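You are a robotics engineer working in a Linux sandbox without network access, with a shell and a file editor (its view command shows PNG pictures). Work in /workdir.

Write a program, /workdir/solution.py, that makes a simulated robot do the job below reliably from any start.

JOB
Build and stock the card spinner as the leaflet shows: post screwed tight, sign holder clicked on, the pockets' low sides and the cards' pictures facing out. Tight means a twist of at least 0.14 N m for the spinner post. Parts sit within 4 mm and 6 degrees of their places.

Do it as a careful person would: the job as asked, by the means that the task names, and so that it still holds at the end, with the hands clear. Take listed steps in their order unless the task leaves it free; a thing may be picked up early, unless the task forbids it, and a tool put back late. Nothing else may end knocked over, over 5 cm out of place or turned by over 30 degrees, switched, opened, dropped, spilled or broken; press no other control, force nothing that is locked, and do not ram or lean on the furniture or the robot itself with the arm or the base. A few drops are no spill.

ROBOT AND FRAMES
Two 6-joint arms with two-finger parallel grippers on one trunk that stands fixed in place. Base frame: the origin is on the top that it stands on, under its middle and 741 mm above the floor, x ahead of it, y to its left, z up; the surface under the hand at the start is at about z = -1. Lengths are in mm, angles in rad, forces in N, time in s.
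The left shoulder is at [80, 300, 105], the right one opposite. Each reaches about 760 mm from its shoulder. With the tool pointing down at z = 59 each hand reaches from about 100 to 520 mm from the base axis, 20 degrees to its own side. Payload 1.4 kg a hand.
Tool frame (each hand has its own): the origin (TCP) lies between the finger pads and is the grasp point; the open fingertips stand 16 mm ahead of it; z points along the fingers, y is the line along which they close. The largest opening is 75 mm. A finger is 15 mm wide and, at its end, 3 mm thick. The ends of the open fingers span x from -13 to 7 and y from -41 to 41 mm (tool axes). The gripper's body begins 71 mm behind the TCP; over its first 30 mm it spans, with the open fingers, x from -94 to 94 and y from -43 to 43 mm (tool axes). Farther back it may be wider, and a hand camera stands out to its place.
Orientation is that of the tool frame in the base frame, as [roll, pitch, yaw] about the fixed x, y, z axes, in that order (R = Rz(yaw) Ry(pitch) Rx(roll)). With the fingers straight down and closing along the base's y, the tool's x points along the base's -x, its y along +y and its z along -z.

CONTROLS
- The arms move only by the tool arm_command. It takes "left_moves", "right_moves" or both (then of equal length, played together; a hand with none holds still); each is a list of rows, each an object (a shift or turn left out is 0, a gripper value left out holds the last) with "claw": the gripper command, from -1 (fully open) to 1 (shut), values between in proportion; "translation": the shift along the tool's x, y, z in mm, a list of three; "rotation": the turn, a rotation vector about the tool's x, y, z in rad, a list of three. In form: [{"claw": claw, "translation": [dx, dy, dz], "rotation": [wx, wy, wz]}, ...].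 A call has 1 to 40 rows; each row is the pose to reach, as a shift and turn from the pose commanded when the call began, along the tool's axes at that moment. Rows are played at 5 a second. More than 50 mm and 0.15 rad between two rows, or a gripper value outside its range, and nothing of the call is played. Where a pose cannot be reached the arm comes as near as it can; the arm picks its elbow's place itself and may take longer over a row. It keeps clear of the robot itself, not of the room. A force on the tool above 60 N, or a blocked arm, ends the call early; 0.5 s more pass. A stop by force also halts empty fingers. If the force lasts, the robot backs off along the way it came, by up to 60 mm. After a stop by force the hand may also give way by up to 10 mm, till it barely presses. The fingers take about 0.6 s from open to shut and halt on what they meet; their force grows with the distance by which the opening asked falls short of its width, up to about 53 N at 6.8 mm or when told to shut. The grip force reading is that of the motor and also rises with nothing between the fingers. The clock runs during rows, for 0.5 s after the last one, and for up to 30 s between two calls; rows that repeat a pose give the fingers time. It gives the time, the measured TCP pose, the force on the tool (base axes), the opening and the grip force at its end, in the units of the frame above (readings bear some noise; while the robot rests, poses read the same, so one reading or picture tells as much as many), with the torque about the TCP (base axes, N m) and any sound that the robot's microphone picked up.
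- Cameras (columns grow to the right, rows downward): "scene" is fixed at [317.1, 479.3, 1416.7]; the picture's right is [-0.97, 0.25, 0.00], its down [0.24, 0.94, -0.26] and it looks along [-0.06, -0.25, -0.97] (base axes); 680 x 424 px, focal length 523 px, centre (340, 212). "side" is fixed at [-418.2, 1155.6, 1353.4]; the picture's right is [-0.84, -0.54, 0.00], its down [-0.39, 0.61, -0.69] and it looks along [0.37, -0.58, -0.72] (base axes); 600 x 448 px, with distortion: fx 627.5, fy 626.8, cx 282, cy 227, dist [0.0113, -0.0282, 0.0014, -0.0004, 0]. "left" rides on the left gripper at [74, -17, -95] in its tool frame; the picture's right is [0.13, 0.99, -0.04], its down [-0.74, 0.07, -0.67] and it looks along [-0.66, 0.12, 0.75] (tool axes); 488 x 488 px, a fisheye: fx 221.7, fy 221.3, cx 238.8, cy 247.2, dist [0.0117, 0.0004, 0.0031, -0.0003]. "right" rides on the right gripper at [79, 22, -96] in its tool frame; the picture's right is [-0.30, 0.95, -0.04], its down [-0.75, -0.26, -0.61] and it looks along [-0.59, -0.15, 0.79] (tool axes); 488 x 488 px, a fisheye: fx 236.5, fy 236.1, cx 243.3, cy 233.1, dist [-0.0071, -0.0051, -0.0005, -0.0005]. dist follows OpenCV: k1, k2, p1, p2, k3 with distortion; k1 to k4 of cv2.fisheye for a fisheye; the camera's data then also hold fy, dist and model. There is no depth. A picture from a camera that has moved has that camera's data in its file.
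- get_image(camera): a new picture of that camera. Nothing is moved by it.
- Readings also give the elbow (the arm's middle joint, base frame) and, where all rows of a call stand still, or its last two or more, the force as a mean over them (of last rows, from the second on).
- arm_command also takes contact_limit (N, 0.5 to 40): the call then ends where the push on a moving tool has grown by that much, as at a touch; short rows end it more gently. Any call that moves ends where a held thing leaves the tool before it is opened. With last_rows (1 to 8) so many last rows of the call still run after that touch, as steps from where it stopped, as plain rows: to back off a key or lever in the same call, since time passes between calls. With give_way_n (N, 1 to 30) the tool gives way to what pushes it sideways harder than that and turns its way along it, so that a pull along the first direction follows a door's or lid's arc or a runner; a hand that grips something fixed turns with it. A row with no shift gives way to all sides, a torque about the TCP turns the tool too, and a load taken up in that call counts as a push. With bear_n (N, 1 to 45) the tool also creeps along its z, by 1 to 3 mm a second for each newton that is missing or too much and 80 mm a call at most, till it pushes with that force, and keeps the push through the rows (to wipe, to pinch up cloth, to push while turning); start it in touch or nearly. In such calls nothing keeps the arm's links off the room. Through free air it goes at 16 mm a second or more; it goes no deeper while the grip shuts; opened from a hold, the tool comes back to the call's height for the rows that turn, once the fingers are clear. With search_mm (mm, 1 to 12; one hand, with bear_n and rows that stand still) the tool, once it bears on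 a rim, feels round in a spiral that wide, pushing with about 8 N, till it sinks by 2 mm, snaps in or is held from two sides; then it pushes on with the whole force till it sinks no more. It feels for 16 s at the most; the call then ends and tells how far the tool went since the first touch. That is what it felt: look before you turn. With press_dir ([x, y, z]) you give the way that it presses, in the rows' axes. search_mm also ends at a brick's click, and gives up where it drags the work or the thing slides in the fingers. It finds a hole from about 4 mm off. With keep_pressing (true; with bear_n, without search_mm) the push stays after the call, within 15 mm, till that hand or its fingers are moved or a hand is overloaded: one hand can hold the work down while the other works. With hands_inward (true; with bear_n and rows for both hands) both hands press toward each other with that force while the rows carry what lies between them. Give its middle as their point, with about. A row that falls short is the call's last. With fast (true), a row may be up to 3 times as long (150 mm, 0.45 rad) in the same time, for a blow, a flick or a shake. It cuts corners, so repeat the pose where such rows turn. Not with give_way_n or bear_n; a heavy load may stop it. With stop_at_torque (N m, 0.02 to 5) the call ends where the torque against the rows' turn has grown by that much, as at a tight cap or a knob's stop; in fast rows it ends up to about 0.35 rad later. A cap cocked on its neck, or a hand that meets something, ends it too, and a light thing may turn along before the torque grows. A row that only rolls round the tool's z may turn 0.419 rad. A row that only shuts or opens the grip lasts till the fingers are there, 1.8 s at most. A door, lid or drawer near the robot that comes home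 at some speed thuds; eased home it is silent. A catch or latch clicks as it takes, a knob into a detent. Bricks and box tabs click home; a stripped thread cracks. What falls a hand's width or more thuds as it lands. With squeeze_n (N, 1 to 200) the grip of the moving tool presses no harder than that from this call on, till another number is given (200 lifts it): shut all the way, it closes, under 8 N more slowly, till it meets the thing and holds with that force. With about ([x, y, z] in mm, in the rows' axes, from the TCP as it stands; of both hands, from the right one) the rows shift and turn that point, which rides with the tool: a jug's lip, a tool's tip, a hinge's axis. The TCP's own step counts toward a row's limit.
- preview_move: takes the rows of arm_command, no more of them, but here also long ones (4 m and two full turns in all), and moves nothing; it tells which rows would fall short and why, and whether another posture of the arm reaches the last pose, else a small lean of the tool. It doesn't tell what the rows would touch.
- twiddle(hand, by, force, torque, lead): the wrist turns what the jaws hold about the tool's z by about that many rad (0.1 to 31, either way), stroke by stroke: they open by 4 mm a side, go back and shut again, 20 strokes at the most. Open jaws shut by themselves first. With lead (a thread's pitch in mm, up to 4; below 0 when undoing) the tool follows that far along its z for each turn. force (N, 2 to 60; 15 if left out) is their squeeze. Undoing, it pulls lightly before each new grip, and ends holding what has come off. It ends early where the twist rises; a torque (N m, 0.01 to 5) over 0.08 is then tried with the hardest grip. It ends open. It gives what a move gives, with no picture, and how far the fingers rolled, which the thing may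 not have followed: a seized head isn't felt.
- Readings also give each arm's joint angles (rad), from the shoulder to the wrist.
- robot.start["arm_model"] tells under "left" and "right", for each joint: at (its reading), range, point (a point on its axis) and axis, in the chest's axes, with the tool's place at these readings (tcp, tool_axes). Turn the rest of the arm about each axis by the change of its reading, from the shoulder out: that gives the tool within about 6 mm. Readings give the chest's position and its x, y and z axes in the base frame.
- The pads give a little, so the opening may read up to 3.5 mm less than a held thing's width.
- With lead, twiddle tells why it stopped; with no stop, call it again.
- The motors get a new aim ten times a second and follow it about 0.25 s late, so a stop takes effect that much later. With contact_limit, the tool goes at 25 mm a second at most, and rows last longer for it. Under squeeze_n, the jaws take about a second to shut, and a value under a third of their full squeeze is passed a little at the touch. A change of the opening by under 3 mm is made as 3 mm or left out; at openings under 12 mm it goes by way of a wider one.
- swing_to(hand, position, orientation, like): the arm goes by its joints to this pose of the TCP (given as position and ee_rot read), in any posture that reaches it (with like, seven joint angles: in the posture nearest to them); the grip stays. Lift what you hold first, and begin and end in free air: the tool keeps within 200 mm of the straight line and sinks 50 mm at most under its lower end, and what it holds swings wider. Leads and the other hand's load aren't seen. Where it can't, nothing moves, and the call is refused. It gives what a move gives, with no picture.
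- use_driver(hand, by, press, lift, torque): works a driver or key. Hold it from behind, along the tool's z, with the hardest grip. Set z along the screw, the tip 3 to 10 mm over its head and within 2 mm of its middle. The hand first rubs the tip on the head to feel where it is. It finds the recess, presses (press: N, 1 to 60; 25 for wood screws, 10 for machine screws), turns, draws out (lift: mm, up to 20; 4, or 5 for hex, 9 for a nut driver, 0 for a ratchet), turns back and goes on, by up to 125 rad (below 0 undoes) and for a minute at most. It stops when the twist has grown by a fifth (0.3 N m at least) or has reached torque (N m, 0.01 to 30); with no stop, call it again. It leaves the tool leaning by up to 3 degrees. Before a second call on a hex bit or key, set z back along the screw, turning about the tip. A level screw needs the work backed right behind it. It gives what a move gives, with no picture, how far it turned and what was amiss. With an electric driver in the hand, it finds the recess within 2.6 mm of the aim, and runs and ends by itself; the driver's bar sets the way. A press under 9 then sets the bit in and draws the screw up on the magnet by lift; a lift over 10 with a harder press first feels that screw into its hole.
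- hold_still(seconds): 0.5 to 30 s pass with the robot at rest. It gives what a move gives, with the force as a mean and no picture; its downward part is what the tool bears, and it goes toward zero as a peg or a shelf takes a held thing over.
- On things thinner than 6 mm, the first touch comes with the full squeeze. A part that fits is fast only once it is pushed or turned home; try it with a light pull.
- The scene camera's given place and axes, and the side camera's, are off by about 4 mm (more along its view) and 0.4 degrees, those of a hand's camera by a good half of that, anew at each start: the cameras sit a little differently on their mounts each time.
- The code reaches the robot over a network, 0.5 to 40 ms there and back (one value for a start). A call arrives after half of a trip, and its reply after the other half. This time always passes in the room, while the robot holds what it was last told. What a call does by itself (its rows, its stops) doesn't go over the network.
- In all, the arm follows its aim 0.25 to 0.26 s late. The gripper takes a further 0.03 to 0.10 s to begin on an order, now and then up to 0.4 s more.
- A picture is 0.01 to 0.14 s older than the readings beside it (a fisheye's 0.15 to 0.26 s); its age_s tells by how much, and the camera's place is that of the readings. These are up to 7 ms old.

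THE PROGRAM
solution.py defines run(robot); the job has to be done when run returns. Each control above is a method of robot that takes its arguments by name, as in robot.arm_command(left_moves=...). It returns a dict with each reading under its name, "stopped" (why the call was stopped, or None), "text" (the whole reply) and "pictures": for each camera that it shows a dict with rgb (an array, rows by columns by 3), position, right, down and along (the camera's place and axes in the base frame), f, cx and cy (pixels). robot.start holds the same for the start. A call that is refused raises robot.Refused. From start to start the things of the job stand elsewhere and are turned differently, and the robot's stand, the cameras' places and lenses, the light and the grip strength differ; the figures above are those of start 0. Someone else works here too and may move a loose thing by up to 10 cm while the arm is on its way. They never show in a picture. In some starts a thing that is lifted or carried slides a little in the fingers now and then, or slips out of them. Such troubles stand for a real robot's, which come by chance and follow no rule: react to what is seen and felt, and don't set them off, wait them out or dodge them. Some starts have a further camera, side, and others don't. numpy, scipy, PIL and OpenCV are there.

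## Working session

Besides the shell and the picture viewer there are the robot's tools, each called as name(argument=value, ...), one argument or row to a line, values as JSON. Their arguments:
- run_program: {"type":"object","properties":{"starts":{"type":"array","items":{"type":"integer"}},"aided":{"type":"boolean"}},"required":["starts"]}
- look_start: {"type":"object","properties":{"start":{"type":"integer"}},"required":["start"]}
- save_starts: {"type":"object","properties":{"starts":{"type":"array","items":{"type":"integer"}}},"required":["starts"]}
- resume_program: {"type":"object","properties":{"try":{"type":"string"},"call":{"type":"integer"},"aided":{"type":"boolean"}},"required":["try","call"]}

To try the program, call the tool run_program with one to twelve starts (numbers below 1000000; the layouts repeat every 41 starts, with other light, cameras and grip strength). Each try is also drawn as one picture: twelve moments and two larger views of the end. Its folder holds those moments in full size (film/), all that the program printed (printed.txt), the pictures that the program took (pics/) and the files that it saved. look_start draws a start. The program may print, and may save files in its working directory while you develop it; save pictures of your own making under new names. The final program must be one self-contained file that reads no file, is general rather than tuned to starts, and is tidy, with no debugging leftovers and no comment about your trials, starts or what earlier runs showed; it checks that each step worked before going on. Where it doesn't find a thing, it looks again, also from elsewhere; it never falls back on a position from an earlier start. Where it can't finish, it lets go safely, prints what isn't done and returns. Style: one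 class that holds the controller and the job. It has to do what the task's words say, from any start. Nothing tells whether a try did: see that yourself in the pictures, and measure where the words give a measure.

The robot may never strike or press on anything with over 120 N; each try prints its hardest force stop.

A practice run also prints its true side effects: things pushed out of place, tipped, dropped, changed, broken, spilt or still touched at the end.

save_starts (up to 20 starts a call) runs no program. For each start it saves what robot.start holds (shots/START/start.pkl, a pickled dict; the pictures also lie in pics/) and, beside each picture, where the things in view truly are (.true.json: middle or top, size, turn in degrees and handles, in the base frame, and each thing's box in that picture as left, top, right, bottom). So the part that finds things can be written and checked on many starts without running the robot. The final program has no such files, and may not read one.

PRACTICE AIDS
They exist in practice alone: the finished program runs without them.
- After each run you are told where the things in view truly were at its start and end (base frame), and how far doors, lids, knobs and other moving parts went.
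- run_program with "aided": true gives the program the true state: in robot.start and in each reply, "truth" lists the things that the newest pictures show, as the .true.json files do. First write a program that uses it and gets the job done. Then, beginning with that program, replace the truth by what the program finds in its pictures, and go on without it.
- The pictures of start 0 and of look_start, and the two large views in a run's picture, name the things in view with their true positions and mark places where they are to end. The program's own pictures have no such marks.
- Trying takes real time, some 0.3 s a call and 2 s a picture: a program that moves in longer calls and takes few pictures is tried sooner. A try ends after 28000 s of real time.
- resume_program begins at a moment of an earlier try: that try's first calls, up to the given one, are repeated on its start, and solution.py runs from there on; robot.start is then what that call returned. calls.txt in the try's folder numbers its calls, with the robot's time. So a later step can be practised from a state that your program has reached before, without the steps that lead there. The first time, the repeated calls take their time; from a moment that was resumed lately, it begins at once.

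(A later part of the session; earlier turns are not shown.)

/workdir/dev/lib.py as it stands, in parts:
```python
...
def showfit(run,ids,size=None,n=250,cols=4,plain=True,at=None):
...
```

```bash
cd /workdir && cat src/a_geom.py; cat dev/t20.py; cat dev/lib.py; cat dev/embed.py; ls; ls runs 2>/dev/null | tail -20
```

```text
"""Builds and stocks a card spinner with two soft arms and their hand cameras.

Lengths are in mm and angles in rad; a pose is a 4 x 4 matrix in the base frame.
"""
import itertools
import operator
from types import SimpleNamespace

import cv2
import numpy as np
from numpy.linalg import inv as inverse
from scipy.sparse import csr_matrix
from scipy.spatial import ConvexHull, KDTree
from scipy.spatial.distance import cdist
from scipy.spatial.transform import Rotation

DEG = np.pi / 180
HANDS = ("left", "right")
UP = np.array([0.0, 0.0, 1.0])


# ---------------------------------------------------------------------------- poses

def shift(x=0.0, y=0.0, z=0.0):
    pose = np.eye(4)
    pose[:3, 3] = x, y, z
    return pose


def turn(axis, angle):
    """A turn about the x (0), y (1) or z (2) axis."""
    i, j = (axis + 1) % 3, (axis + 2) % 3
    pose = np.eye(4)
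    pose[i, i] = pose[j, j] = np.cos(angle)
    pose[j, i] = np.sin(angle)
    pose[i, j] = -pose[j, i]
    return pose


def to_pose(vector):
    """The pose for a shift and a rotation vector, six numbers in all."""
    pose = shift(*vector[:3])
    pose[:3, :3] = cv2.Rodrigues(np.array(vector[3:6], float))[0]
    return pose


def to_vector(pose):
    return np.r_[pose[:3, 3], Rotation.from_matrix(pose[:3, :3]).as_rotvec()]


def apply(pose, points):
    return np.asarray(points, float) @ pose[:3, :3].T + pose[:3, 3]


def difference(goal, pose):
    """The shift and turn, in base axes, that take pose to goal."""
    return np.r_[goal[:3, 3] - pose[:3, 3], to_vector(goal @ inverse(pose))[3:]]


def nudged(pose, vector):
    """The pose shifted, and turned about its own origin, along the base axes."""
    result = to_pose(np.r_[0, 0, 0, vector[3:6]]) @ pose
    result[:3, 3] = pose[:3, 3] + vector[:3]
    return result


def heading(pose):
    return np.arctan2(pose[1, 0], pose[0, 0])


def lean(pose):
    return np.arccos(np.clip(pose[2, 2], -1, 1))


def upright(place, yaw=0.0):
    return shift(*place) @ turn(2, yaw)


def hand_pose(place, yaw, pitch):
    """A tool pose whose fingers point down, and by the pitch toward the yaw's direction."""
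    return upright(place, yaw) @ turn(1, np.pi - pitch)


def wrap(angle, period=2 * np.pi):
    return (angle + period / 2) % period - period / 2


def norm(vectors):
    return np.linalg.norm(vectors, axis=-1)


def unit(vectors):
    return vectors / (norm(vectors)[..., None] + 1e-12)


def eased(rows):
    """The parts of a way that are done after each row, at a speed that would take so many rows."""
    speeds = np.r_[0.4, 0.8, np.ones(int(rows) - 1), 0.6, 0.2] if rows >= 1.3 else np.array([0.7, 0.3])
    return speeds.cumsum() / speeds.sum()


# ---------------------------------------------------------------------------- arms

ARM_ROOT = {"left": np.array([60.0, 300.0, 105.0]), "right": np.array([60.0, -300.0, 105.0])}
SHOULDER, UPPER_ARM, FOREARM, WRIST = 20.0, 264.0, (245.0, 60.0), 74.0
LINKS = [(2, shift(SHOULDER)), (1, shift(z=UPPER_ARM)), (1, shift(FOREARM[0], 0, FOREARM[1])),
         (1, shift(WRIST)), (2, shift()), (0, turn(1, np.pi / 2) @ shift(44.0, 0, 166.3))]
JOINT_LOW = np.array([-2.0, -1.3, -1.3, -1.5, -1.35, -2.04])
JOINT_HIGH = np.array([2.0, 2.0, 1.45, 1.52, 1.35, 2.04])
LINK_MASS = np.array([0.0, 1.47, 0.98, 0.47, 0.4, 0.7])
JOINT_SAG = np.array([0.05, 0.045, 0.06, 0.27, 0.83, 0.3]) * DEG    # per N m, unseen by the motors
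FIRST_JOINT_PLAY = 0.13 * DEG
STIFFNESS = np.array([80.0, 80.0, 80.0, 10.0, 10.0, 10.0])    # N m per rad
PAD = 8.0    # how far the middle of the pads lies ahead of the tool's origin
HOME = np.array([0.0, 0.45, -0.3, 1.42, 0.0, 0.0])


def chain(hand, joints):
    """The joints' places and axes, and the tool's pose."""
    pose, places, axes = shift(*ARM_ROOT[hand]), [], []
    for (axis, link), angle in zip(LINKS, joints):
        places.append(pose[:3, 3])
        axes.append(pose[:3, axis])
        pose = pose @ turn(axis, angle) @ link
    return np.array(places), np.array(axes), pose


def forward(hand, joints):
    return chain(hand, joints)[2]


def solve(hand, pose):
    """The joint angles for a tool pose; beyond its length the arm stretches toward it."""
    wrist = pose @ inverse(LINKS[5][1])
    x, y, z = wrist[:3, 3] - ARM_ROOT[hand]
    swing = np.arctan2(y, x)
    axes = turn(2, -swing) @ wrist
    pitch = np.arctan2(-axes[2, 0], axes[0, 0])
    out, up = np.hypot(x, y) - SHOULDER - WRIST * np.cos(pitch), z + WRIST * np.sin(pitch)
    span = np.hypot(out, up)
    cosine = (UPPER_ARM ** 2 + span ** 2 - np.hypot(*FOREARM) ** 2) / (2 * UPPER_ARM * span)
    upper = np.arctan2(out, up) - np.arccos(min(cosine, 0.998))
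    fore = (np.arctan2(UPPER_ARM * np.cos(upper) - up, out - UPPER_ARM * np.sin(upper))
            + np.arctan2(FOREARM[1], FOREARM[0]))
    return np.array([swing, upper, fore - upper, pitch - fore,
                     np.arcsin(np.clip(axes[1, 0], -1, 1)), np.arctan2(-axes[1, 2], axes[1, 1])])


def joint_room(joints):
    """The angle left to the nearest joint end, or to a stretched elbow; negative out of reach."""
    return min(np.minimum(joints - JOINT_LOW, JOINT_HIGH - joints).min(), (joints[2] + 1.03) / 2)


def give(hand, joints):
    """How far the motors give way to each newton that hangs on the pads."""
    places, axes, tool = chain(hand, joints)
    return (np.cross(UP, apply(tool, PAD * UP) - places) * axes).sum(1) / 1000 / STIFFNESS


def sag(hand, joints, load=0.0):
    """How far the joints bend, beyond the motors, under the arm's weight and a load (N) in the hand."""
    places, axes, tool = chain(hand, joints)
    middles = np.vstack([(places[:-1] + places[1:]) / 2, places[5] + 80 * tool[:3, 2], tool[:3, 3]])
    masses = np.r_[LINK_MASS, load / 9.81]
    moment = np.cumsum((middles * masses[:, None])[::-1], 0)[:0:-1]
    lever = moment - np.cumsum(masses[::-1])[:0:-1, None] * places
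    return JOINT_SAG * 9.81e-3 * (lever[:, 0] * axes[:, 1] - lever[:, 1] * axes[:, 0])


# ---------------------------------------------------------------------------- cameras

def camera_pose(picture):
    left, _, right = np.linalg.svd(np.array([picture[k] for k in ("right", "down", "along")]).T)
    pose = shift(*picture["position"])
    pose[:3, :3] = left @ right
    return pose


def lens_of(picture):
    dist = np.array(picture.get("dist", np.zeros(5)), float)
    fisheye = picture.get("model") == "fisheye"
    return SimpleNamespace(focal=np.array([picture["f"], picture.get("fy", picture["f"])]),
                           centre=np.array([picture["cx"], picture["cy"]]), fisheye=fisheye,
                           radial=np.r_[dist[::-1] if fisheye else dist[[4, 1, 0]], 1.0])


def project(lens, points):
    """The pixels of points given in the camera's frame."""
    off_axis = norm(points[..., :2]) + 1e-9
    if lens.fisheye:
        radius = np.arctan2(off_axis, points[..., 2])
    else:
        radius = off_axis / np.maximum(points[..., 2], 1e-3)
    radius = radius * np.polyval(lens.radial, np.minimum(radius, 1.3) ** 2)
    return points[..., :2] * (radius / off_axis)[..., None] * lens.focal + lens.centre


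def sight_lines(lens, pixels):
    """The unit directions, in the camera's frame, of pixels."""
    plane = (np.asarray(pixels, float) - lens.centre) / lens.focal
    radius = bent = norm(plane) + 1e-9
    for _ in range(6):
        radius = bent / np.polyval(lens.radial, np.minimum(radius, 1.3) ** 2)
    angle = radius if lens.fisheye else np.arctan(radius)
    return np.concatenate([plane * (np.sin(angle) / bent)[..., None], np.cos(angle)[..., None]], -1)


def match_views(views):
    """Sight lines to the same features in two views: the views' indices and both directions."""
    sift, found, rows = cv2.SIFT_create(contrastThreshold=0.015, enable_precise_upscale=True), [], []
    for view in views:
        keys, looks = sift.detectAndCompute(cv2.cvtColor(view.rgb, cv2.COLOR_RGB2GRAY), None)
        found.append((np.array([key.pt for key in keys]), np.sqrt(looks / looks.sum(1)[:, None])))
    for i, j in itertools.combinations(range(len(views)), 2):
        unlike = np.sqrt(np.maximum(2 - 2 * found[i][1] @ found[j][1].T, 0))
        best, nearest = unlike.argmin(1), np.partition(unlike, 1, axis=1)
        here, there = found[i][0], found[j][0][best]
        good = ((nearest[:, 0] < 0.72 * nearest[:, 1]) & (norm(here - there) > 5)
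                & (unlike.argmin(0)[best] == np.arange(len(best))))
        rows.append(np.hstack([np.tile([i, j], (good.sum(), 1)),
                               sight_lines(views[i].lens, here[good]),
                               sight_lines(views[j].lens, there[good])]))
    rows = np.vstack(rows)
    return rows[:, 0].astype(int), rows[:, 1].astype(int), rows[:, 2:5], rows[:, 5:8]


def sight_line_misses(cameras, matches):
    """By what angle matched sight lines miss each other, and its slopes by both cameras' poses."""
    i, j, here, there = matches
    a = np.einsum("nij,nj->ni", cameras[i, :3, :3], here)
    b = np.einsum("nij,nj->ni", cameras[j, :3, :3], there)
    between = cameras[j, :3, 3] - cameras[i, :3, 3]
    normal, by_a, by_b = np.cross(a, b), np.cross(b, between), np.cross(between, a)
    size = np.hypot(norm(by_a), norm(by_b))[:, None] + 1e-6
    misses = (normal * between).sum(1)[:, None] / size
    a_slope = by_a - misses / size * np.cross(by_b, between)
    b_slope = by_b - misses / size * np.cross(between, by_a)
    apart = normal - misses / size * (np.cross(by_a, b) + np.cross(a, by_b))
    return misses[:, 0], np.hstack([-apart, np.cross(a, a_slope), apart, np.cross(b, b_slope)]) / size


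def arm_error(hand, values):
    """An arm's errors: of its joints, of its root's place and of its camera's mount."""
    drift = difference(forward(hand, HOME + values[:6]), forward(hand, HOME))[:3] * [1, 0, 1]
    return SimpleNamespace(joints=values[:6], root=shift(*values[6:9] - drift), mount=values[9:15])


def true_pose(hand, joints, error):
    return error.root @ forward(hand, joints + error.joints)


def calibrate(views, matches):
    """Both arms' errors, such that their views agree."""
    count = len(views)
    arm_spread = np.r_[np.array([0.4, 0.4, 0.5, 3, 2, 2]) * DEG, 3, 0.3, 3, 2, 2, 4, [0.2 * DEG] * 3]
    spread = np.r_[np.tile(arm_spread, 2), np.tile([0.4] * 3 + [0.07 * DEG] * 3, count)]

    def errors(values):
        return {hand: arm_error(hand, own) for hand, own in zip(HANDS, values[:30].reshape(2, 15))}

    def cameras(values):
        error = errors(values)
        return np.array([nudged(true_pose(view.hand, view.joints, error[view.hand])
                                @ nudged(view.mount, error[view.hand].mount), own)
                         for view, own in zip(views, values[30:].reshape(-1, 6))])

    values = np.zeros(len(spread))
    columns = np.hstack([6 * index[:, None] + np.arange(6) for index in matches[:2]]).ravel()
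    for tolerance in np.r_[np.geomspace(0.05, 0.0015, 14), np.full(6, 0.0015)]:
        poses = cameras(values)
        misses, slopes = sight_line_misses(poses, matches)
        weights = tolerance / (tolerance ** 2 + misses ** 2 / 4)
        by_pose = csr_matrix(((slopes * weights[:, None]).ravel(), columns,
                              12 * np.arange(len(misses) + 1)), (len(misses), 6 * count))
        by_arm = [np.ravel([difference(*pair) for pair in zip(cameras(values + step), poses)]) / 1e-4
                  for step in 1e-4 * np.eye(len(values))[:30]]
        by_value = np.vstack([by_arm, np.eye(6 * count)])
        values -= np.linalg.solve(by_value @ (by_pose.T @ by_pose) @ by_value.T + np.diag(spread ** -2),
                                  by_value @ (by_pose.T @ (weights * misses)) + values / spread ** 2)
    return errors(values)
from lib import *
for run in sys.argv[1:]:
    d=loadrun(run,calls=(0,108));job=d['job'];V=d['views']
    st=pickle.load(open(f'/workdir/runs/{run}/state_survey.pkl','rb'));vars(job).update(st)
    dev_fit=lambda *a:0
    out=[]
    for t in (job.turntable,job.foot,job.rack,job.post):
        f=job.measure(t,V,[1,1,1,.02,.02,.005,0]);out.append(f.pose[:2,2]/DEG)
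    print(run,*out,'roots',*[job.arms[h].error.root[:2,2]/DEG for h in HANDS])
import sys,pickle,time,glob
import os
_s=''.join(open(_f).read() for _f in sorted(glob.glob('/workdir/src/[a-w]_*.py')));_p='/tmp/all_%d.py'%os.getpid();open(_p,'w').write(_s);exec(compile(_s,_p,'exec'))
from cam import grid
np.set_printoptions(precision=2,suppress=True,linewidth=190)
def loadrun(run,calls=None,prep=True):
    run=glob.glob(f'/workdir/runs/{run}')[0]
    d=pickle.load(open(run+'/log.pkl','rb'));V=[];job=d['job']=fakejob(d)
    F=sorted((int(f.split('/')[-1].split('_')[0]),f) for f in glob.glob(run+'/pics/*.png') if 'left' in f or 'right' in f)[-len(d['views']):]
    for v,(_,f) in zip(d['views'],F):
        if calls and not calls[0]<=v['call']<=calls[1]: continue
        v=SimpleNamespace(**v);v.rgb=cv2.imread(f)[...,::-1].copy()
        if prep: prepare(v)
        v.pose0=v.pose;job.situate(v);v.tool=true_pose(v.hand,v.joints,d['err'][v.hand]);V.append(v)
    d['views']=V;d['by']={v.call:v for v in V}
    return d
def plane(v,o,a,b,w,h,res=0.2,step=10,T=np.eye(4),dots=True):
    """rectified view of the plane o + X a + Y b, Y upward in the picture"""
    X,Y=np.meshgrid(np.arange(w[0],w[1],res),np.arange(h[1],h[0],-res))
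    P=np.array(o)+X[...,None]*np.array(a)+Y[...,None]*np.array(b)
    uv=project(v.lens,apply(inverse(v.pose)@T,P)).astype(np.float32)
    im=cv2.remap(v.rgb,uv[...,0],uv[...,1],cv2.INTER_LANCZOS4)
    if dots:
      for y in range(-300,300,step):
        for x in range(-300,300,step):
            cv2.circle(im,(int((x-w[0])/res),int((h[1]-y)/res)),2 if x==y==0 else 1,(255,0,0),-1)
        if y%(2*step)==0: cv2.putText(im,str(y),(0,int((h[1]-y)/res)+4),0,.35,(255,255,0))
    return im
def side(v,o,w,h,**k):
    a=unit(np.cross(np.array(o)-v.pose[:3,3],UP));return plane(v,o,a,UP,w,h,**k)
def zoom(v,P,size,n=300,draw=(),occ=True):
    """upright pinhole view toward P, size mm across, with outlines of (shape,pose) drawn"""
    e=v.pose[:3,3];a=unit(np.array(P)-e);r=unit(np.cross(a,UP));d=np.cross(a,r);D=norm(np.array(P)-e);res=size/n
    X,Y=np.meshgrid((np.arange(n)-n/2)*res,(np.arange(n)-n/2)*res)
    uv=pixels_of(v,np.array(P)+X[...,None]*r+Y[...,None]*d).astype(np.float32);im=cv2.remap(v.rgb,uv[...,0],uv[...,1],cv2.INTER_LANCZOS4)
    for k,(s,T) in enumerate(draw):
        E=moved(T,outline(s,apply(inverse(T),e)))[:,:3]
        if occ: E=E[in_sight(v,E,list(draw))]
        E=E-e
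        for x,y in zip(E@r/(E@a)*D/res+n/2,E@d/(E@a)*D/res+n/2):
            if 0<=x<n-1 and 0<=y<n-1: im[int(y):int(y)+2,int(x):int(x)+2]=[(255,0,0),(0,0,255),(255,255,0)][k%3]
    return im
def recal(V):
    c,n=calibrate(V)
    for v in V:
        prepare(v);v.tool=true_pose(v.hand,v.joints,c[v.hand]);v.pose=v.tool@nudged(v.mount,c[v.hand].mount);v.robot=gripper(v.tool,getattr(v,'gap',75))
    return c,n

def plog(*a): print(*[round(float(x),2) if isinstance(x,(float,np.floating)) else x for x in a])
def fakejob(d,i=-1):
    job=SpinnerJob(SimpleNamespace(start=d['log'][i][4]))
    for h in HANDS: job.arms[h].error=d['err'][h]
    return job
def alltruth(V): return list({(t['name'],tuple(t['centre'])):t for v in V for t in v.truth or [] if 'centre' in t}.values())
def showfit(run,ids,size=None,n=250,cols=4,plain=True,at=None):
    run=glob.glob(f'/workdir/runs/{run}')[0].split('/')[-1];X=pickle.load(open(f'/workdir/runs/{run}/log.pkl','rb'))['extra'];ims=[]
    for i in ids:
        x=X[i];d=loadrun(run,calls=(min(x['calls']),max(x['calls'])));K=kit(x['size']);s=K[x['name']].shape
        for c in x['calls'][:2]:
            v=d['by'][c];P=apply(x['pose'],s.middle if at is None else at)
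            if plain: ims.append(zoom(v,P,size or 3*s.reach,n))
            ims.append(zoom(v,P,size or 3*s.reach,n,draw=[(s,x['pose'])]+[(K[k].shape,p) for k,p in x['others'] if norm(p[:3,3]-P)<170]))
    grid(ims,cols)
def viewfix(v,V):
    """free pose correction of one view against calibrated views"""
    W=[v]+V;M=match_views(W);k=M[0]==0;M=[m[k] for m in M];C=np.array([w.pose for w in W]);x=np.zeros(6);sp=np.r_[5,5,5,.02,.02,.02]
    for tol in np.r_[np.geomspace(.02,.0015,10),[.0015]*5]:
        C[0]=nudged(v.pose,x);m,J=sight_line_misses(C,M);w=tol/(tol**2+m**2/4);J=J[:,:6]*w[:,None];N=J.T@J+np.diag(sp**-2.);x-=np.linalg.solve(N,J.T@(w*m)+x/sp**2)
    return x,np.sqrt(np.diag(np.linalg.inv(N))),int((abs(m)<.003).sum())
def plot(x,y,xr,yr,size=(190,130),title=''):
    im=np.full((size[1],size[0],3),255,np.uint8);f=lambda a,b:(int((a-xr[0])/(xr[1]-xr[0])*size[0]),int((yr[1]-b)/(yr[1]-yr[0])*size[1]))
    cv2.line(im,f(xr[0],0),f(xr[1],0),(200,200,200));cv2.line(im,f(0,yr[0]),f(0,yr[1]),(200,200,200));cv2.rectangle(im,(0,0),(size[0]-1,size[1]-1),(0,0,0))
    for a,b in zip(x,y): cv2.circle(im,f(a,np.clip(b,*yr)),1,(0,0,200),-1)
    cv2.putText(im,title,(3,12),0,.4,(0,0,0));return im
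def dev_fit(*a): pass
def dev_err(*a): return ''
DEV=SimpleNamespace(miss=[])
import sys,pickle,lzma,base64,glob,re
run=glob.glob('/workdir/runs/'+sys.argv[1])[0];tag=sys.argv[2]
d=pickle.load(open(f'{run}/state_{tag}.pkl','rb'))
import numpy as np
from scipy.spatial import KDTree
d.pop('kinds')
for t in d['things']: t.kind=t.kind.name
d['clutter']=KDTree(np.unique((d['clutter'].data/8).round(),axis=0)*8)
call=[int(l.split()[2]) for l in open(run+'/trace.txt') if l.startswith('STATE '+tag+' ')][-1]
open('/workdir/exp/blob.py','w').write('def restore(job): dev_load(job, %r, %d)\n'%(base64.b64encode(lzma.compress(pickle.dumps(d))),call))
print(run.split('/')[-1],'call',call)
__pycache__
build.sh
dev
exp
pics
runs
shots
solution.py
src
start0
022_start0
023_start0
024_start0
025_start0
026_start0
027_start124
027_start125
027_start126
027_start127
027_start129
027_start130
027_start131
028_start127
028_start131
028_start133
028_start138
028_start145
028_start150
028_start159
028_start169
```

```bash
cd /workdir && cat dev/tt; for r in runs/028_start{169,138,150}; do echo $r; grep -E "^(HOME|DONE|PRESS)" $r/trace.txt | cut -c1-150; done
```

```text
#!/bin/bash
# tt run [grep pattern] : compact trace
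grep -E "${2:-.}" runs/$1*/trace.txt | sed -E 's/np.float64//g; s/\.0([, ])/\1/g; s/ +/ /g; s/^runs.[0-9]*_start//; s/.trace.txt//' | tr -d "()[]'," | sed -E 's/ +/ /g' | cut -c1-${3:-170}
runs/028_start169
HOME [-1.6 -0.1 -1.1] 4.5
DONE bearing 0.52 125 [-0.4  0.6 -0.3  0.1  0.8 -0. ] err [-2.3 -2.5 -1.1] tilt 0.0/0 
HOME [ 0.9  0.9 -2.2] 2.24
DONE turntable 0.73 861 [ 0.2 -0.1 -0.6  0.5  1.   0.2] err [-4.3 -2.2 -2. ] yaw -1 tilt 0.0/0 
HOME [-2.2  0.3 -0.7] 3.79
DONE post 0.63 258 [-0.3 -1.6  0.9  0.2  1.2  0. ] err [-0.5 -0.3 -3. ] tilt 0.0/0 
HOME [-0.4 -0.4 -1.4] 2.1
DONE pocket 0.56 306 [-0.1 -0.5  0.7 -0.7 -0.1  0.1] err [-3.2 -1.4 -1.5] yaw -0 tilt 0.0/0 
HOME [-0.3  0.  -0.3] 2.1
DONE pocket 0.56 456 [ 0.9 -1.2  3.5  0.4 -0.4 -0.2] err [-1.  -0.2 -2.1] yaw -0 tilt 0.0/0 
HOME [-1.  -0.1 -2.2] 2.1
DONE pocket 0.68 223 [ 0.8 -0.7 -1.7 -0.4  1.2 -0.1] err [-2.2  0.8 -1.8] yaw -0 tilt 0.0/0 
HOME [-0.1  0.6 -1.7] 2.1
DONE pocket 0.51 406 [ 0.5  1.1  2.2 -0.2 -0.6  0. ] err [-2.3 -0.4 -2.7] yaw -1 tilt 0.0/0 
HOME [-0.3  0.6 -1.8] 2.1
DONE pocket 0.55 370 [ 0.3  0.4 -0.4 -0.4 -0.5 -0.1] err [-3.2  0.1 -0.5] yaw -0 tilt 0.0/0 
HOME [-1.3 -1.7 -1.6] 2.4
DONE card 0.67 163 [-1.   2.2 -2.1 -1.5 -1.   0.4] err [-5.8 -0.6 -1.6] yaw -1 tilt 3.0/1 
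HOME [-1.4  1.2 -0.8] 2.4
DONE card 0.58 134 [-0.8 -1.   0.6  0.6 -1.2  0.7] err [-1.2 -2.6 -1.5] yaw -1 tilt 3.0/0 
HOME [ 0.4 -1.8 -0.5] 2.4
DONE card 0.64 101 [ 1.7  0.1  1.9 -0.9 -1.  -0.6] err [-3.5  3.2 -1.9] yaw 1 tilt 3.0/1 
HOME [-1.6 -2.7 -2. ] 2.4
DONE card 0.65 146 [-2.1 -0.5 -2.2 -0.8 -2.2  0. ] err [-2.6  0.3 -1.9] yaw -0 tilt 3.0/0 
HOME [-1.3 -1.9 -2.4] 2.4
DONE card 0.61 147 [-1.1 -0.1 -2.2 -1.1 -0.1  0.4] err [-3.2  0.2 -1.2] yaw -1 tilt 3.0/0 
HOME [1.  0.1 1.2] 2.4
PRESS 33 [ -2.65  -5.1  -13.18]  snap
DONE holder 0.54 160 [ 2.9 -0.3 -0.2  0.1  0.9 -0. ] err [-1.6  0.9 -1.2] tilt 0.0/0  snap
HOME [-0.6 -0.7 -0. ] 2.4
DONE sign 0.46 182 [ 0.1 -1.5  0.2 -0.9  0.6  0.2] err [-1.   0.4 -1. ] yaw -1 tilt 0.0/0 
runs/028_start138
HOME [-0.3  1.4 -1.1] 2.14
DONE bearing 0.5 102 [ 0.4  2.  -1.6 -0.9  0.2 -0. ] err [-5.2 -2.4 -0.3] tilt 0.0/0 
HOME [-1.7  1.5 -1.9] 2.81
DONE turntable 0.82 735 [ 0.  -0.1 -0.1 -0.9 -0.1  0. ] err [-3.8 -1.7 -0.7] yaw -0 tilt 0.0/0 
HOME [-1.  -0.   0.9] 4.15
DONE post 0.52 182 [ 0.4 -1.4  1.2  0.3 -0.7 -0. ] err [-2.8  0.3  0.1] tilt 0.0/0 
HOME [-0.3 -0.2 -1.6] 2.22
DONE pocket 0.69 234 [-0.4  0.  -1.9 -0.3  1.4  0.3] err [-2.9 -1.4  0.2] yaw -1 tilt 0.0/0 
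HOME [-0.9 -0.1 -1.5] 2.22
DONE pocket 0.49 384 [-0.8  0.1 -2.   1.1  1.4 -0.6] err [-2.6 -1.9  0.6] yaw -0 tilt 0.0/0 
HOME [-0.8  0.8 -0.9] 2.22
DONE pocket 0.51 379 [-0.6  0.6 -1.   0.5  0.9 -0.4] err [-1.8 -1.6  0.4] yaw -0 tilt 0.0/0 
HOME [-0.2 -0.1 -0.2] 2.22
DONE pocket 0.47 447 [-0.1  0.   1.2  0.4 -0.4 -0.1] err [-3.2 -1.2 -0.4] yaw -1 tilt 0.0/0 
runs/028_start150
```

```bash
cd /workdir && grep -n "^def \|^[A-Z_, ]* = " src/b_shape.py; sed -n '/^def drum/,/^def frame/p' src/b_shape.py | head -40; sed -n '/^def shape_of/,/^def outline/p' src/b_shape.py; cat dev/t2.py
```

```text
5:def stroke(start, end, spacing=2.5):
13:def rim(radius, height, count=None):
20:def frame(xs, ys, height):
26:def moved(pose, edges):
30:def hull(corners, edges=(), flank=None):
38:def box(xs, ys, zs):
44:def drum(radius, bottom, top, top_radius=None):
50:def bounded(corners, **fields):
56:def shape_of(pieces, marks=()):
72:def scaled(shape, size):
77:def joined(bodies):
88:def distance_to(shape, points):
94:def hidden(points, eye, bodies):
111:def outline(shape, eye):
126:FINGER = np.array([(14.5, -5.5, 3), (0, -18, 6.5), (-22, -39, 16), (-43, -65, 35), (-58, -94, 36)])
129:def finger(side):
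136:FINGERS = {side: finger(side) for side in (-1, 1)}
137:PALM = shape_of([box((-95, 8), (-50, 50), (-82, -57)), box((-76, -13), (-31, 31), (-200, -82))])
140:def gripper(tool, gap):
145:def finger_balls():
155:LINK_BALLS = 12
156:FINGER_BALLS = finger_balls()
157:PALM_BALLS = np.array([(x, y, -72, 12) for x in np.linspace(-83, -5, 6) for y in (-31, -15, 0, 15, 31)]
161:def arm_balls(hand, joints, gap, mount):
172:LINK = shape_of([box((-40, 295), (-42, 42), (-42, 70))])
173:WRIST_LINK = shape_of([box((-40, 110), (-42, 42), (-40, 100))])
174:PEDESTAL = shape_of([box((-50, 55), (-55, 55), (-120, 40)), box((-45, 45), (-105, 105), (-120, -83))])
177:def arm_bodies(hand, joints, gap, root):
def drum(radius, bottom, top, top_radius=None):
    ends = [(radius, bottom), (top_radius or radius, top)]
    return hull(np.vstack([rim(*end, 24)[:, :3] for end in ends]), [rim(*end) for end in ends],
                [(0, 0, height, radius) for radius, height in ends])


def bounded(corners, **fields):
    """A shape with the ball that holds its corners."""
    middle = (corners.min(0) + corners.max(0)) / 2
    return SimpleNamespace(corners=corners, middle=middle, reach=norm(corners - middle).max(), **fields)


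def shape_of(pieces, marks=()):
    """A thing's shape, from convex pieces and the edges of its holes and prints."""
    shape = bounded(np.vstack([piece.corners for piece in pieces]),
                    planes=np.vstack([piece.planes for piece in pieces]),
                    firsts=np.cumsum([0] + [len(piece.planes) for piece in pieces[:-1]]),
                    flanks=[piece.flank for piece in pieces if piece.flank])
    edges = np.vstack([np.zeros((0, 6))] + [edge for piece in pieces for edge in piece.edges])
    edges = edges[np.unique(edges[:, :3].round(1), axis=0, return_index=True)[1]]
    across = unit(np.cross(edges[:, 3:], [0.3, 0.5, 0.8]))
    solid = sum(distance_to(shape, edges[:, :3] + np.cos(angle) * across
                            + np.sin(angle) * np.cross(across, edges[:, 3:])) < 0
                for angle in np.arange(12) * np.pi / 6)
    shape.edges = np.vstack([edges[(solid != 6) & (solid != 12)], *marks])    # without the seams
    return shape


def scaled(shape, size):
    return bounded(shape.corners * size, planes=shape.planes * [1, 1, 1, size], firsts=shape.firsts,
                   flanks=np.multiply(shape.flanks, size), edges=shape.edges * [size, size, size, 1, 1, 1])


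def joined(bodies):
    """One shape for several posed ones."""
    starts = np.cumsum([0] + [len(shape.planes) for shape, _ in bodies])
    return bounded(np.vstack([apply(pose, shape.corners) for shape, pose in bodies]),
                   planes=np.vstack([shape.planes @ inverse(pose) for shape, pose in bodies]),
                   firsts=np.concatenate([shape.firsts + at for (shape, _), at in zip(bodies, starts)]),
                   flanks=[np.c_[apply(pose, flank[:, :3]), flank[:, 3]]
def shape_of(pieces, marks=()):
    """A thing's shape, from convex pieces and the edges of its holes and prints."""
    shape = bounded(np.vstack([piece.corners for piece in pieces]),
                    planes=np.vstack([piece.planes for piece in pieces]),
                    firsts=np.cumsum([0] + [len(piece.planes) for piece in pieces[:-1]]),
                    flanks=[piece.flank for piece in pieces if piece.flank])
    edges = np.vstack([np.zeros((0, 6))] + [edge for piece in pieces for edge in piece.edges])
    edges = edges[np.unique(edges[:, :3].round(1), axis=0, return_index=True)[1]]
    across = unit(np.cross(edges[:, 3:], [0.3, 0.5, 0.8]))
    solid = sum(distance_to(shape, edges[:, :3] + np.cos(angle) * across
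                            + np.sin(angle) * np.cross(across, edges[:, 3:])) < 0
                for angle in np.arange(12) * np.pi / 6)
    shape.edges = np.vstack([edges[(solid != 6) & (solid != 12)], *marks])    # without the seams
    return shape


def scaled(shape, size):
    return bounded(shape.corners * size, planes=shape.planes * [1, 1, 1, size], firsts=shape.firsts,
                   flanks=np.multiply(shape.flanks, size), edges=shape.edges * [size, size, size, 1, 1, 1])


def joined(bodies):
    """One shape for several posed ones."""
    starts = np.cumsum([0] + [len(shape.planes) for shape, _ in bodies])
    return bounded(np.vstack([apply(pose, shape.corners) for shape, pose in bodies]),
                   planes=np.vstack([shape.planes @ inverse(pose) for shape, pose in bodies]),
                   firsts=np.concatenate([shape.firsts + at for (shape, _), at in zip(bodies, starts)]),
                   flanks=[np.c_[apply(pose, flank[:, :3]), flank[:, 3]]
                           for shape, pose in bodies for flank in shape.flanks],
                   edges=np.vstack([moved(pose, shape.edges) for shape, pose in bodies]))


def distance_to(shape, points):
    """How far outside a shape points lie that are given in its frame."""
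    outside = points @ shape.planes[:, :3].T + shape.planes[:, 3]
    return np.maximum.reduceat(outside, shape.firsts, axis=-1).min(-1)


def hidden(points, eye, bodies):
    """Which points cannot be seen from the eye for the bodies, each a shape and its pose."""
    result = np.zeros(len(points), bool)
    ways, lengths = unit(points - eye), norm(points - eye)
    for shape, pose in bodies:
        middle = apply(pose, shape.middle) - eye
        near = ~result & (norm(ways * np.clip(ways @ middle, 0, lengths)[:, None] - middle) < shape.reach)
        if near.any():
            outside = shape.planes[:, :3] @ apply(inverse(pose), eye) + shape.planes[:, 3] + 0.1
            slope = ways[near] @ pose[:3, :3] @ shape.planes[:, :3].T + 1e-9
            crossing = -outside / slope
            enter = np.maximum.reduceat(np.where(slope < 0, crossing, 0), shape.firsts, axis=1)
            leave = np.minimum.reduceat(np.where(slope > 0, crossing, np.inf), shape.firsts, axis=1)
            result[near] = (enter < np.minimum(leave, lengths[near, None])).any(1)
    return result


def outline(shape, eye):
from world import *
for s in (range(int(sys.argv[1]),41,2) if len(sys.argv)==2 else map(int,sys.argv[2:])):
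    job=fullworld(s)
    if not job: print(s,'no');continue
    out='%2d %d%d '%(s,job.arms['left'].aim[0]*10,-job.arms['right'].aim[0]*10);t=time.time()
    try:
      for L in([job.bearing],[job.turntable],[job.post],job.pockets,job.cards,[job.holder],[job.sign]):
        for k in range(25):
            W=[x for x in L if not any(x is y for y in job.stack(job.foot))]
            if not W: break
            m=job.next_move(W)
            if m.spin:
                h,part,g,steps=job.plan_spin(m.spin);job.relocate(job.turntable,job.turntable.pose@turn(2,steps[-1]));out+='(%s%d%s)'%('c'*(part.kind.name=='card'),round(steps[-1]/DEG),'' if abs(steps[-1]-m.spin)<.01 else '/%d'%round(m.spin/DEG));continue
            m.thing.pose=m.seat.on.pose@m.seat.pose;m.thing.on=m.seat.on
            if m.seat.on.kind.name=='pocket': m.thing.kind=job.kinds['stocked card']
            out+='%s%.0f%s'%(m.hand[0],m.cost,'>'+m.seat.on.kind.name if m.seat.on.kind.name in('rack','board') else '')
        out+='|'
    except RuntimeError as e: out+=str(e)
    print(out,int(time.time()-t),flush=True)
```

```bash
cd /workdir && grep -E "click_on|MOVE holder" runs/028_start169/trace.txt | cut -c1-170; grep -E "click_on|MOVE holder" runs/026_start0/trace.txt | cut -c1-170
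```

```text
MOVE holder right 0.73 to post pitch 40 [ 0.  0. 19.] call 1052 t 1802.5
  1095 r click_on<carry_out 2 [370.5 -95.9 206.4] lag [-2.  -2.1  1.3] F [1 2 9] Tz -0.04 gap 26.9 55.7 t 1872.4
  1096 r click_on<carry_out 2 [369.9 -96.1 205.4] lag [-2.4 -2.4  0.2] F [-1 -1  8] Tz 0.0 gap 26.9 55.6 t 1873.4
  1097 r click_on<carry_out 2 [369.  -97.3 204.1] lag [-3.8 -2.8 -1.2] F [ 0  0 14] Tz -0.01 gap 26.9 56.1 t 1874.3
  1098 r click_on<carry_out 2 [368.7 -97.6 203.1] lag [-4.4 -2.6 -2.2] F [ 0 -1 14] Tz 0.02 gap 26.9 56.4 t 1875.3
  1099 r click_on<carry_out 2 [367.5 -97.8 199.3] lag [-5.  -3.5 -6.2] F [ 0  0 18] Tz 0.0 gap 26.9 56.1 t 1876.2
  1100 r click_on<carry_out 2 [367.2 -97.6 196.2] lag [-5.2 -3.3 -9.3] F [ 0  1 20] Tz 0.03 gap 26.9 55.5 t 1877.2
  1101 r click_on<carry_out 2 [367.1 -98.2 195.3] lag [ -5.6  -3.4 -10.3] F [ 1  0 22] Tz 0.0 gap 26.9 56.3 t 1878.1
  1102 r click_on<carry_out 2 [366.7 -98.5 194.7] lag [ -6.2  -3.4 -10.9] F [ 2  2 26] Tz -0.07 gap 26.9 55.8 t 1879.0
  1103 r click_on<carry_out 2 [366.4 -98.2 193.1] lag [ -6.5  -3.1 -12.5] F [ 2  3 27] Tz 0.05 gap 26.9 56.3 t 1880.0 heard: snap
  1104 r click_on<carry_out 11 [371.  -95.9 206.9] lag [-1.3 -2.4  1.8] F [3 3 4] Tz -0.05 gap 26.9 55.8 t 1882.7
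MOVE holder left 0.63 to post pitch 40 [ 0.  0. 19.] call 1107 t 1659.3
  1146 l click_on<carry_out 2 [373.7 171.6 200.7] lag [-0.  -1.   1.6] F [0 0 4] Tz 0.01 gap 26.0 52.6 t 1712.7
  1148 l click_on<carry_out 2 [373.4 171.2 200.2] lag [0.2 0.1 1.2] F [ 0 -1  6] Tz -0.05 gap 26.0 52.8 t 1713.7
  1150 l click_on<carry_out 2 [373.  171.9 199.3] lag [-0.7 -0.6  0.2] F [1 0 9] Tz -0.01 gap 26.0 53.2 t 1714.6
  1152 l click_on<carry_out 2 [372.1 171.9 198.4] lag [-1.1  0.8 -0.6] F [-1  1 10] Tz 0.04 gap 26.0 53.0 t 1715.5
  1154 l click_on<carry_out 2 [371.5 172.7 197. ] lag [-2.   0.8 -2. ] F [ 1  0 14] Tz -0.02 gap 26.0 53.5 t 1716.5 heard: snap
  1156 l click_on<carry_out 2 [371.9 172.7 193.6] lag [-1.9  0.4 -5.2] F [ 1  1 17] Tz -0.14 gap 26.0 53.2 t 1717.4
  1158 l click_on<carry_out 2 [370.8 173.  191.4] lag [-2.7  1.6 -7.4] F [ 1  0 19] Tz 0.01 gap 26.0 53.1 t 1718.3
  1160 l click_on<carry_out 2 [370.9 173.5 190.9] lag [-3.   1.1 -7.8] F [ 2  1 21] Tz -0.1 gap 26.0 52.8 t 1719.3
  1162 l click_on<carry_out 2 [370.9 173.6 190.6] lag [-3.1  1.2 -8.1] F [ 1  1 24] Tz -0.04 gap 26.0 52.8 t 1720.2
  1164 l click_on<carry_out 2 [370.7 173.9 190.1] lag [-3.3  1.5 -8.6] F [ 2  0 25] Tz -0.05 gap 26.0 53.0 t 1721.1
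  1166 l click_on<carry_out 2 [370.5 174.3 189.6] lag [-3.4  2.1 -9.1] F [ 3  0 32] Tz -0.06 gap 26.0 53.1 t 1722.1
  1168 l click_on<carry_out 2 [370.3 174.5 189.3] lag [-3.7  2.1 -9.4] F [ 3  0 32] Tz -0.07 gap 26.0 53.0 t 1723.0
  1170 l click_on<carry_out 2 [373.8 172.2 199.2] lag [0.6 1.  0.1] F [-3  0  4] Tz -0.01 gap 26.0 52.7 t 1724.4 stops so far: 1 stopped in row 2 (left hand): the arm was
  1171 l aim_afresh<click_on 0 [373.6 171.5 199.8] lag [-0.1 -0.6  0.5] F [ 2 -2  2] Tz -0.07 gap 26.0 53.0 t 1725.2 stops so far: 1
  1173 l click_on<carry_out 15 [374.8 171.3 199.5] lag [ 0.9 -1.1  0.3] F [-1 -1  3] Tz -0.02 gap 26.0 53.0 t 1729.2 stops so far: 2 stopped in row 15 (left hand): the ar
  1174 l aim_afresh<click_on 0 [374.5 171.2 199.7] lag [-0.3 -0.3  0.2] F [0 0 1] Tz 0.0 gap 26.0 53.0 t 1729.9 stops so far: 2
  1176 l click_on<carry_out 16 [377.1 169.9 199.2] lag [ 2.5 -1.1 -0.3] F [ 1 -1  3] Tz -0.03 gap 26.0 53.4 t 1733.9 stops so far: 3 stopped in row 16 (left hand): the ar
  1177 l aim_afresh<click_on 0 [376.8 169.5 199.5] lag [-0.3 -0.4  0.3] F [0 0 0] Tz 0.01 gap 26.0 52.9 t 1734.6 stops so far: 3
  1179 l click_on<carry_out 17 [381.3 169.6 197.9] lag [ 4.1 -0.3 -1.3] F [ 1 -2  4] Tz -0.06 gap 26.0 53.2 t 1738.5 stops so far: 4 stopped in row 17 (left hand): the ar
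  1180 l aim_afresh<click_on 0 [382.5 168.5 199.7] lag [ 0.8 -2.4  1.7] F [2 0 3] Tz -0.15 gap 26.0 52.8 t 1739.3 stops so far: 4
  1182 l click_on<carry_out 1 [382.4 168.6 199.2] lag [ 0.9 -1.8  1.3] F [ 1 -2  0] Tz 0.05 gap 26.0 52.7 t 1740.0 stops so far: 4
```

```bash
cd /workdir && cat > dev/shares.py <<'E'
import sys,re,glob,collections,numpy as np
S=collections.defaultdict(list)
for f in sum([glob.glob(f'/workdir/runs/{r}*/trace.txt') for r in sys.argv[1:]],[]):
    for l in open(f):
        m=re.match(r'fit \d+ (.*) \[(\d+)\] share \[(.*?)\] (\d+)',l)
        if m: S[m[1]].append(max(map(float,m[3].split())))
        m=re.match(r'stack \[(.*?)\] \[.*?\] (\S+) (\d+)',l)
        if m: S['stack%d'%len(m[1].split())].append(float(m[2]))
        m=re.match(r'DONE (\S+) (\S+)',l)
        if m: S['done '+m[1]].append(float(m[2]))
for k,v in S.items(): print(k,len(v),np.sort(v)[:5],'median',np.median(v))
E
python3 dev/shares.py 026 027 028; python3 dev/rel.py 028 2.0 | cut -c1-160 | head -30; cat dev/rel.py
```

```text
028_start127 21 bearing rel [ 3.2 -2.  -2. ] d [-1.  -0.4  1.1 -0.1  0.6  0. ] 0.5
028_start127 30 post rel [ 2.1 -0.8  0. ] d [-0.3 -1.7 -1.4  0.2  1.3 -0.2] 0.71
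028_start127 47 pocket rel [2.  0.1 0. ] d [-0.2 -0.4  0.9 -0.  -0.1 -0. ] 0.44
028_start127 68 card rel [2.1 0.9 1. ] d [ 0.2  0.4  1.   0.   0.3 -0.2] 0.54
028_start131 21 bearing rel [ 1.4  1.9 -1.3] d [ 0.2  0.2  0.1  0.   0.6 -0. ] 0.51
028_start138 21 bearing rel [ 1.4  1.7 -1.1] d [-0.3  1.2 -0.1 -0.1  0.8  0. ] 0.53
028_start138 25 turntable rel [ 1.   2.6 -1.6] d [ 0.3  0.4 -0.1 -0.4 -0.9 -0.1] 0.73
028_start138 55 pocket rel [ 1.5 -1.2  0.9] d [-0.7  0.2 -4.   0.2 -0.1  0.3] 0.57
028_start138 64 pocket rel [0.  0.3 2.9] d [-1.1  0.3 -1.1  0.2  0.2  0.3] 0.46
028_start145 25 turntable rel [ 1.9  0.8 -1.6] d [ 5.  -1.9  2.  -1.1 -0.5 -1.6] 0.68
028_start145 30 post rel [ 1.9 -0.8  0.8] d [-0.4  1.7 -0.9 -0.1 -0.1  0.2] 0.66
028_start145 59 pocket rel [ 1.8 -0.7  0.6] d [ 0.3 -0.1  3.7  0.3 -4.1  0.3] 0.56
028_start145 64 pocket rel [-1.2 -2.9 -0.3] d [ 0.  -1.2  1.6  0.  -0.1 -0.1] 0.49
028_start145 82 card rel [ 3.1 -0.1  1.7] d [ 0.9  0.3 -0.4 -0.2  0.8  0. ] 0.57
028_start159 21 bearing rel [ 1.9 -0.8 -2.2] d [ 1.4 -0.6  0.1  0.   0.5  0. ] 0.53
028_start159 25 turntable rel [ 1.1  0.4 -3.1] d [ 0.4 -0.1  1.2 -0.5 -1.  -0.4] 0.67
028_start159 52 pocket rel [0.2 1.1 3.5] d [ 0.2 -0.6 -1.6  0.3 -1.  -0.2] 0.46
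028_start159 56 pocket rel [ 2.9  0.9 15.5] d [ 0.5  0.2 -2.  -0.   3.5  0.1] 0.3
028_start169 25 turntable rel [ 2.6 -0.9 -1.5] d [-0.1  0.9  0.6 -0.1  1.4 -0.2] 0.5
028_start169 30 post rel [ 2.  -0.3  0.9] d [-2.6  1.7  1.9 -0.4  0.6  0.4] 0.64
028_start169 51 pocket rel [ 2.4 -0.4  3.1] d [ 1.  -1.1  5.4  0.3  0.3 -0.3] 0.45
028_start169 59 pocket rel [ 2.3 -0.2  0.5] d [ 1.2  0.3 -0.4 -0.3  0.8 -0. ] 0.51
028_start169 65 pocket rel [ 2.1 -1.3  0.1] d [-0.7  0.2  0.3 -0.1  0.7  0. ] 0.49
028_start169 69 card rel [ 1.7  1.4 -1. ] d [-0.8  0.2 -1.2  0.3 -0.4  0. ] 0.63
028_start169 75 card rel [ 3.2 -0.3  1.3] d [ 0.3 -0.  -0.8 -0.4  0.5 -0.1] 0.57
028_start169 83 card rel [-3.2  2.3 -0.7] d [-4.   0.4  0.6  0.2  0.6  0.3] 0.57
028_start169 93 card rel [-2.2  0.4 -1.3] d [ 0.4  0.3 -0.2  0.1 -0.3  0.1] 0.68
028_start169 102 holder rel [ 2.9 -4.  -1.2] d [ 0.6 -0.4 -0.7 -0.   0.6  0. ] 0.34
bearing 14 median [ 1.4   0.1  -1.2   0.53] p80 abs [1.66 1.84 2.08] share p10 0.47
turntable 15 median [ 1.3   0.3  -1.9   0.67] p80 abs [1.82 2.64 2.52] share p10 0.44
"""in-hand fits against the truth, relative to the stack: rel.py run [threshold]"""
import sys,glob,re,numpy as np
num=lambda s:np.array([float(x) for x in re.findall(r'-?\d+\.?\d*',s)])
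thr=float(sys.argv[2]) if len(sys.argv)>2 else 2.2;A={}
for f in sorted(glob.glob(f'/workdir/runs/{sys.argv[1]}*/trace.txt')):
    L=open(f).read().split('\n');kind=None
    for i,l in enumerate(L):
        if l.startswith('MOVE'): kind=l.split()[1];first=True
        if l.startswith('stack') and 'err' in l: se=num(l.split('err')[1])[:3]
        if kind and l.startswith('fit') and l.split()[2]==kind and 'err' in l and ('anchor' in L[i-1] or 'anchor' in L[i-2]):
            e=num(l.split('err')[1])[:3]-se;d=num(l.split(' d ')[1])[:6];sh=num(l.split('share')[1].split(']')[0]).max()
            A.setdefault(kind,[]).append([*e,sh,*d])
            if max(np.hypot(*e[:2]),abs(e[2])*.7)>thr or abs(d[:3]).max()>3.5 or abs(d[4])>2.5:
                if first: print(f[14:26],l.split()[1],kind,'rel',e.round(1),'d',d,sh)
                first=False
np.set_printoptions(precision=2,suppress=True,linewidth=150)
for k,v in A.items(): v=np.array(v);print(k,len(v),'median',np.median(v,0)[:4],'p80 abs',np.percentile(abs(v),80,0)[:3],'share p10',np.percentile(v[:,3],10).round(2))Traceback (most recent call last):
  File "/workdir/dev/shares.py", line 8, in <module>
    if m: S['stack%d'%len(m[1].split())].append(float(m[2]))
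                                                ~~~~~^^^^^^
ValueError: could not convert string to float: 'yaw'
```

```bash
cd /workdir && sed -i 's/stack \\\[(.\*?)\\\] \\\[.\*?\\\] (\\S+) (\\d+)/stack \\[([^]]*)\\] \\[[^]]*\\] ([0-9.]+) (\\d+)/' dev/shares.py && python3 dev/shares.py 026 027 028
```

```text
pocket 39 [0.14 0.28 0.29 0.3  0.3 ] median 0.47
done pocket 30 [0.3  0.47 0.49 0.5  0.51] median 0.555
card 25 [0.39 0.51 0.52 0.55 0.56] median 0.66
done card 21 [0.37 0.44 0.44 0.46 0.5 ] median 0.6
holder 3 [0.17 0.31 0.39] median 0.31
done holder 2 [0.19 0.54] median 0.365
sign 3 [0.27 0.41 0.45] median 0.41
done sign 3 [0.38 0.44 0.46] median 0.44
bearing 15 [0.45 0.52 0.54 0.55 0.56] median 0.65
stack2 363 [0.25 0.41 0.43 0.43 0.44] median 0.57
done bearing 12 [0.3  0.39 0.39 0.43 0.47] median 0.49
turntable 12 [0.41 0.41 0.42 0.44 0.47] median 0.485
done turntable 6 [0.67 0.7  0.73 0.73 0.82] median 0.73
post 6 [0.49 0.52 0.56 0.57 0.58] median 0.565
done post 6 [0.52 0.57 0.62 0.63 0.66] median 0.625
stack1 39 [0.36 0.38 0.39 0.39 0.41] median 0.47
```

```bash
cd /workdir && grep -E "^fit [0-9]+ (holder|sign)" runs/028_start169/trace.txt | cut -c1-150; grep -E "^fit [0-9]+ pocket \[[0-9]+\] share \[0.(1|2|3[ \]0-3])" runs/028*/trace.txt | cut -c1-170; cd dev; rm -f v.png; python3 -c "
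from lib import *
showfit('028_start169',[101,102],size=70,n=250,cols=6)"; ls v.png
```

```text
fit 101 holder [1055] share [0.31] 83 d [ 0.2 -0.  -0.4  0.   0.   0. ] err [-1.2 -1.2  0.4] tilt 0.0/0
fit 102 holder [1065, 1067] share [0.34] 118 d [ 0.6 -0.4 -0.7 -0.   0.6  0. ] err [ 1.3 -3.1 -1.7] tilt 0.5/1
fit 103 holder [1074, 1076] share [0.45] 112 d [-1.2  2.2  0.  -0.1  0.3  0.1] err [ 0.6  0.6 -0.4] tilt 0.4/1
fit 104 holder [1083, 1085] share [0.47] 109 d [ 0.2  0.6  0.2 -0.   0.2  0. ] err [-0.3  0.7 -0.8] tilt 0.4/1
fit 105 holder [1112, 1110] share [0.54] 160 d [ 2.9 -0.3 -0.2  0.1  0.9 -0. ] err [ 1.  -0.9 -1.4] tilt 0.9/0
fit 106 sign [1117] share [0.45] 110 d [ 0.3  1.3 -0.4 -0.  -0.  -0.1] err [-2.9 -1.8 -2.1] yaw -1 tilt 0.0/0
fit 107 sign [1132, 1134] share [0.42] 185 d [ 1.5 -0.1 -2.7 -0.1 -1.3  0.1] err [-1.  -0.4 -0.9] yaw -1 tilt 1.6/1
fit 108 sign [1138, 1140] share [0.41] 184 d [ 0.2 -0.2  0.3 -0.3 -0.4  0. ] err [-0.8 -0.2 -0.5] yaw -1 tilt 0.5/2
fit 109 sign [1155, 1157] share [0.46] 182 d [ 0.1 -1.5  0.2 -0.9  0.6  0.2] err [ 0.  -0.  -0.8] yaw -1 tilt 1.1/0
runs/028_start169/trace.txt:fit 50 pocket [546] share [0.28] 212 d [ 0.7 -2.1 -0.   0.   0.   0.2] err [-3.5 -3.  -1.8] yaw 0 tilt 0.0/0
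v.png
```

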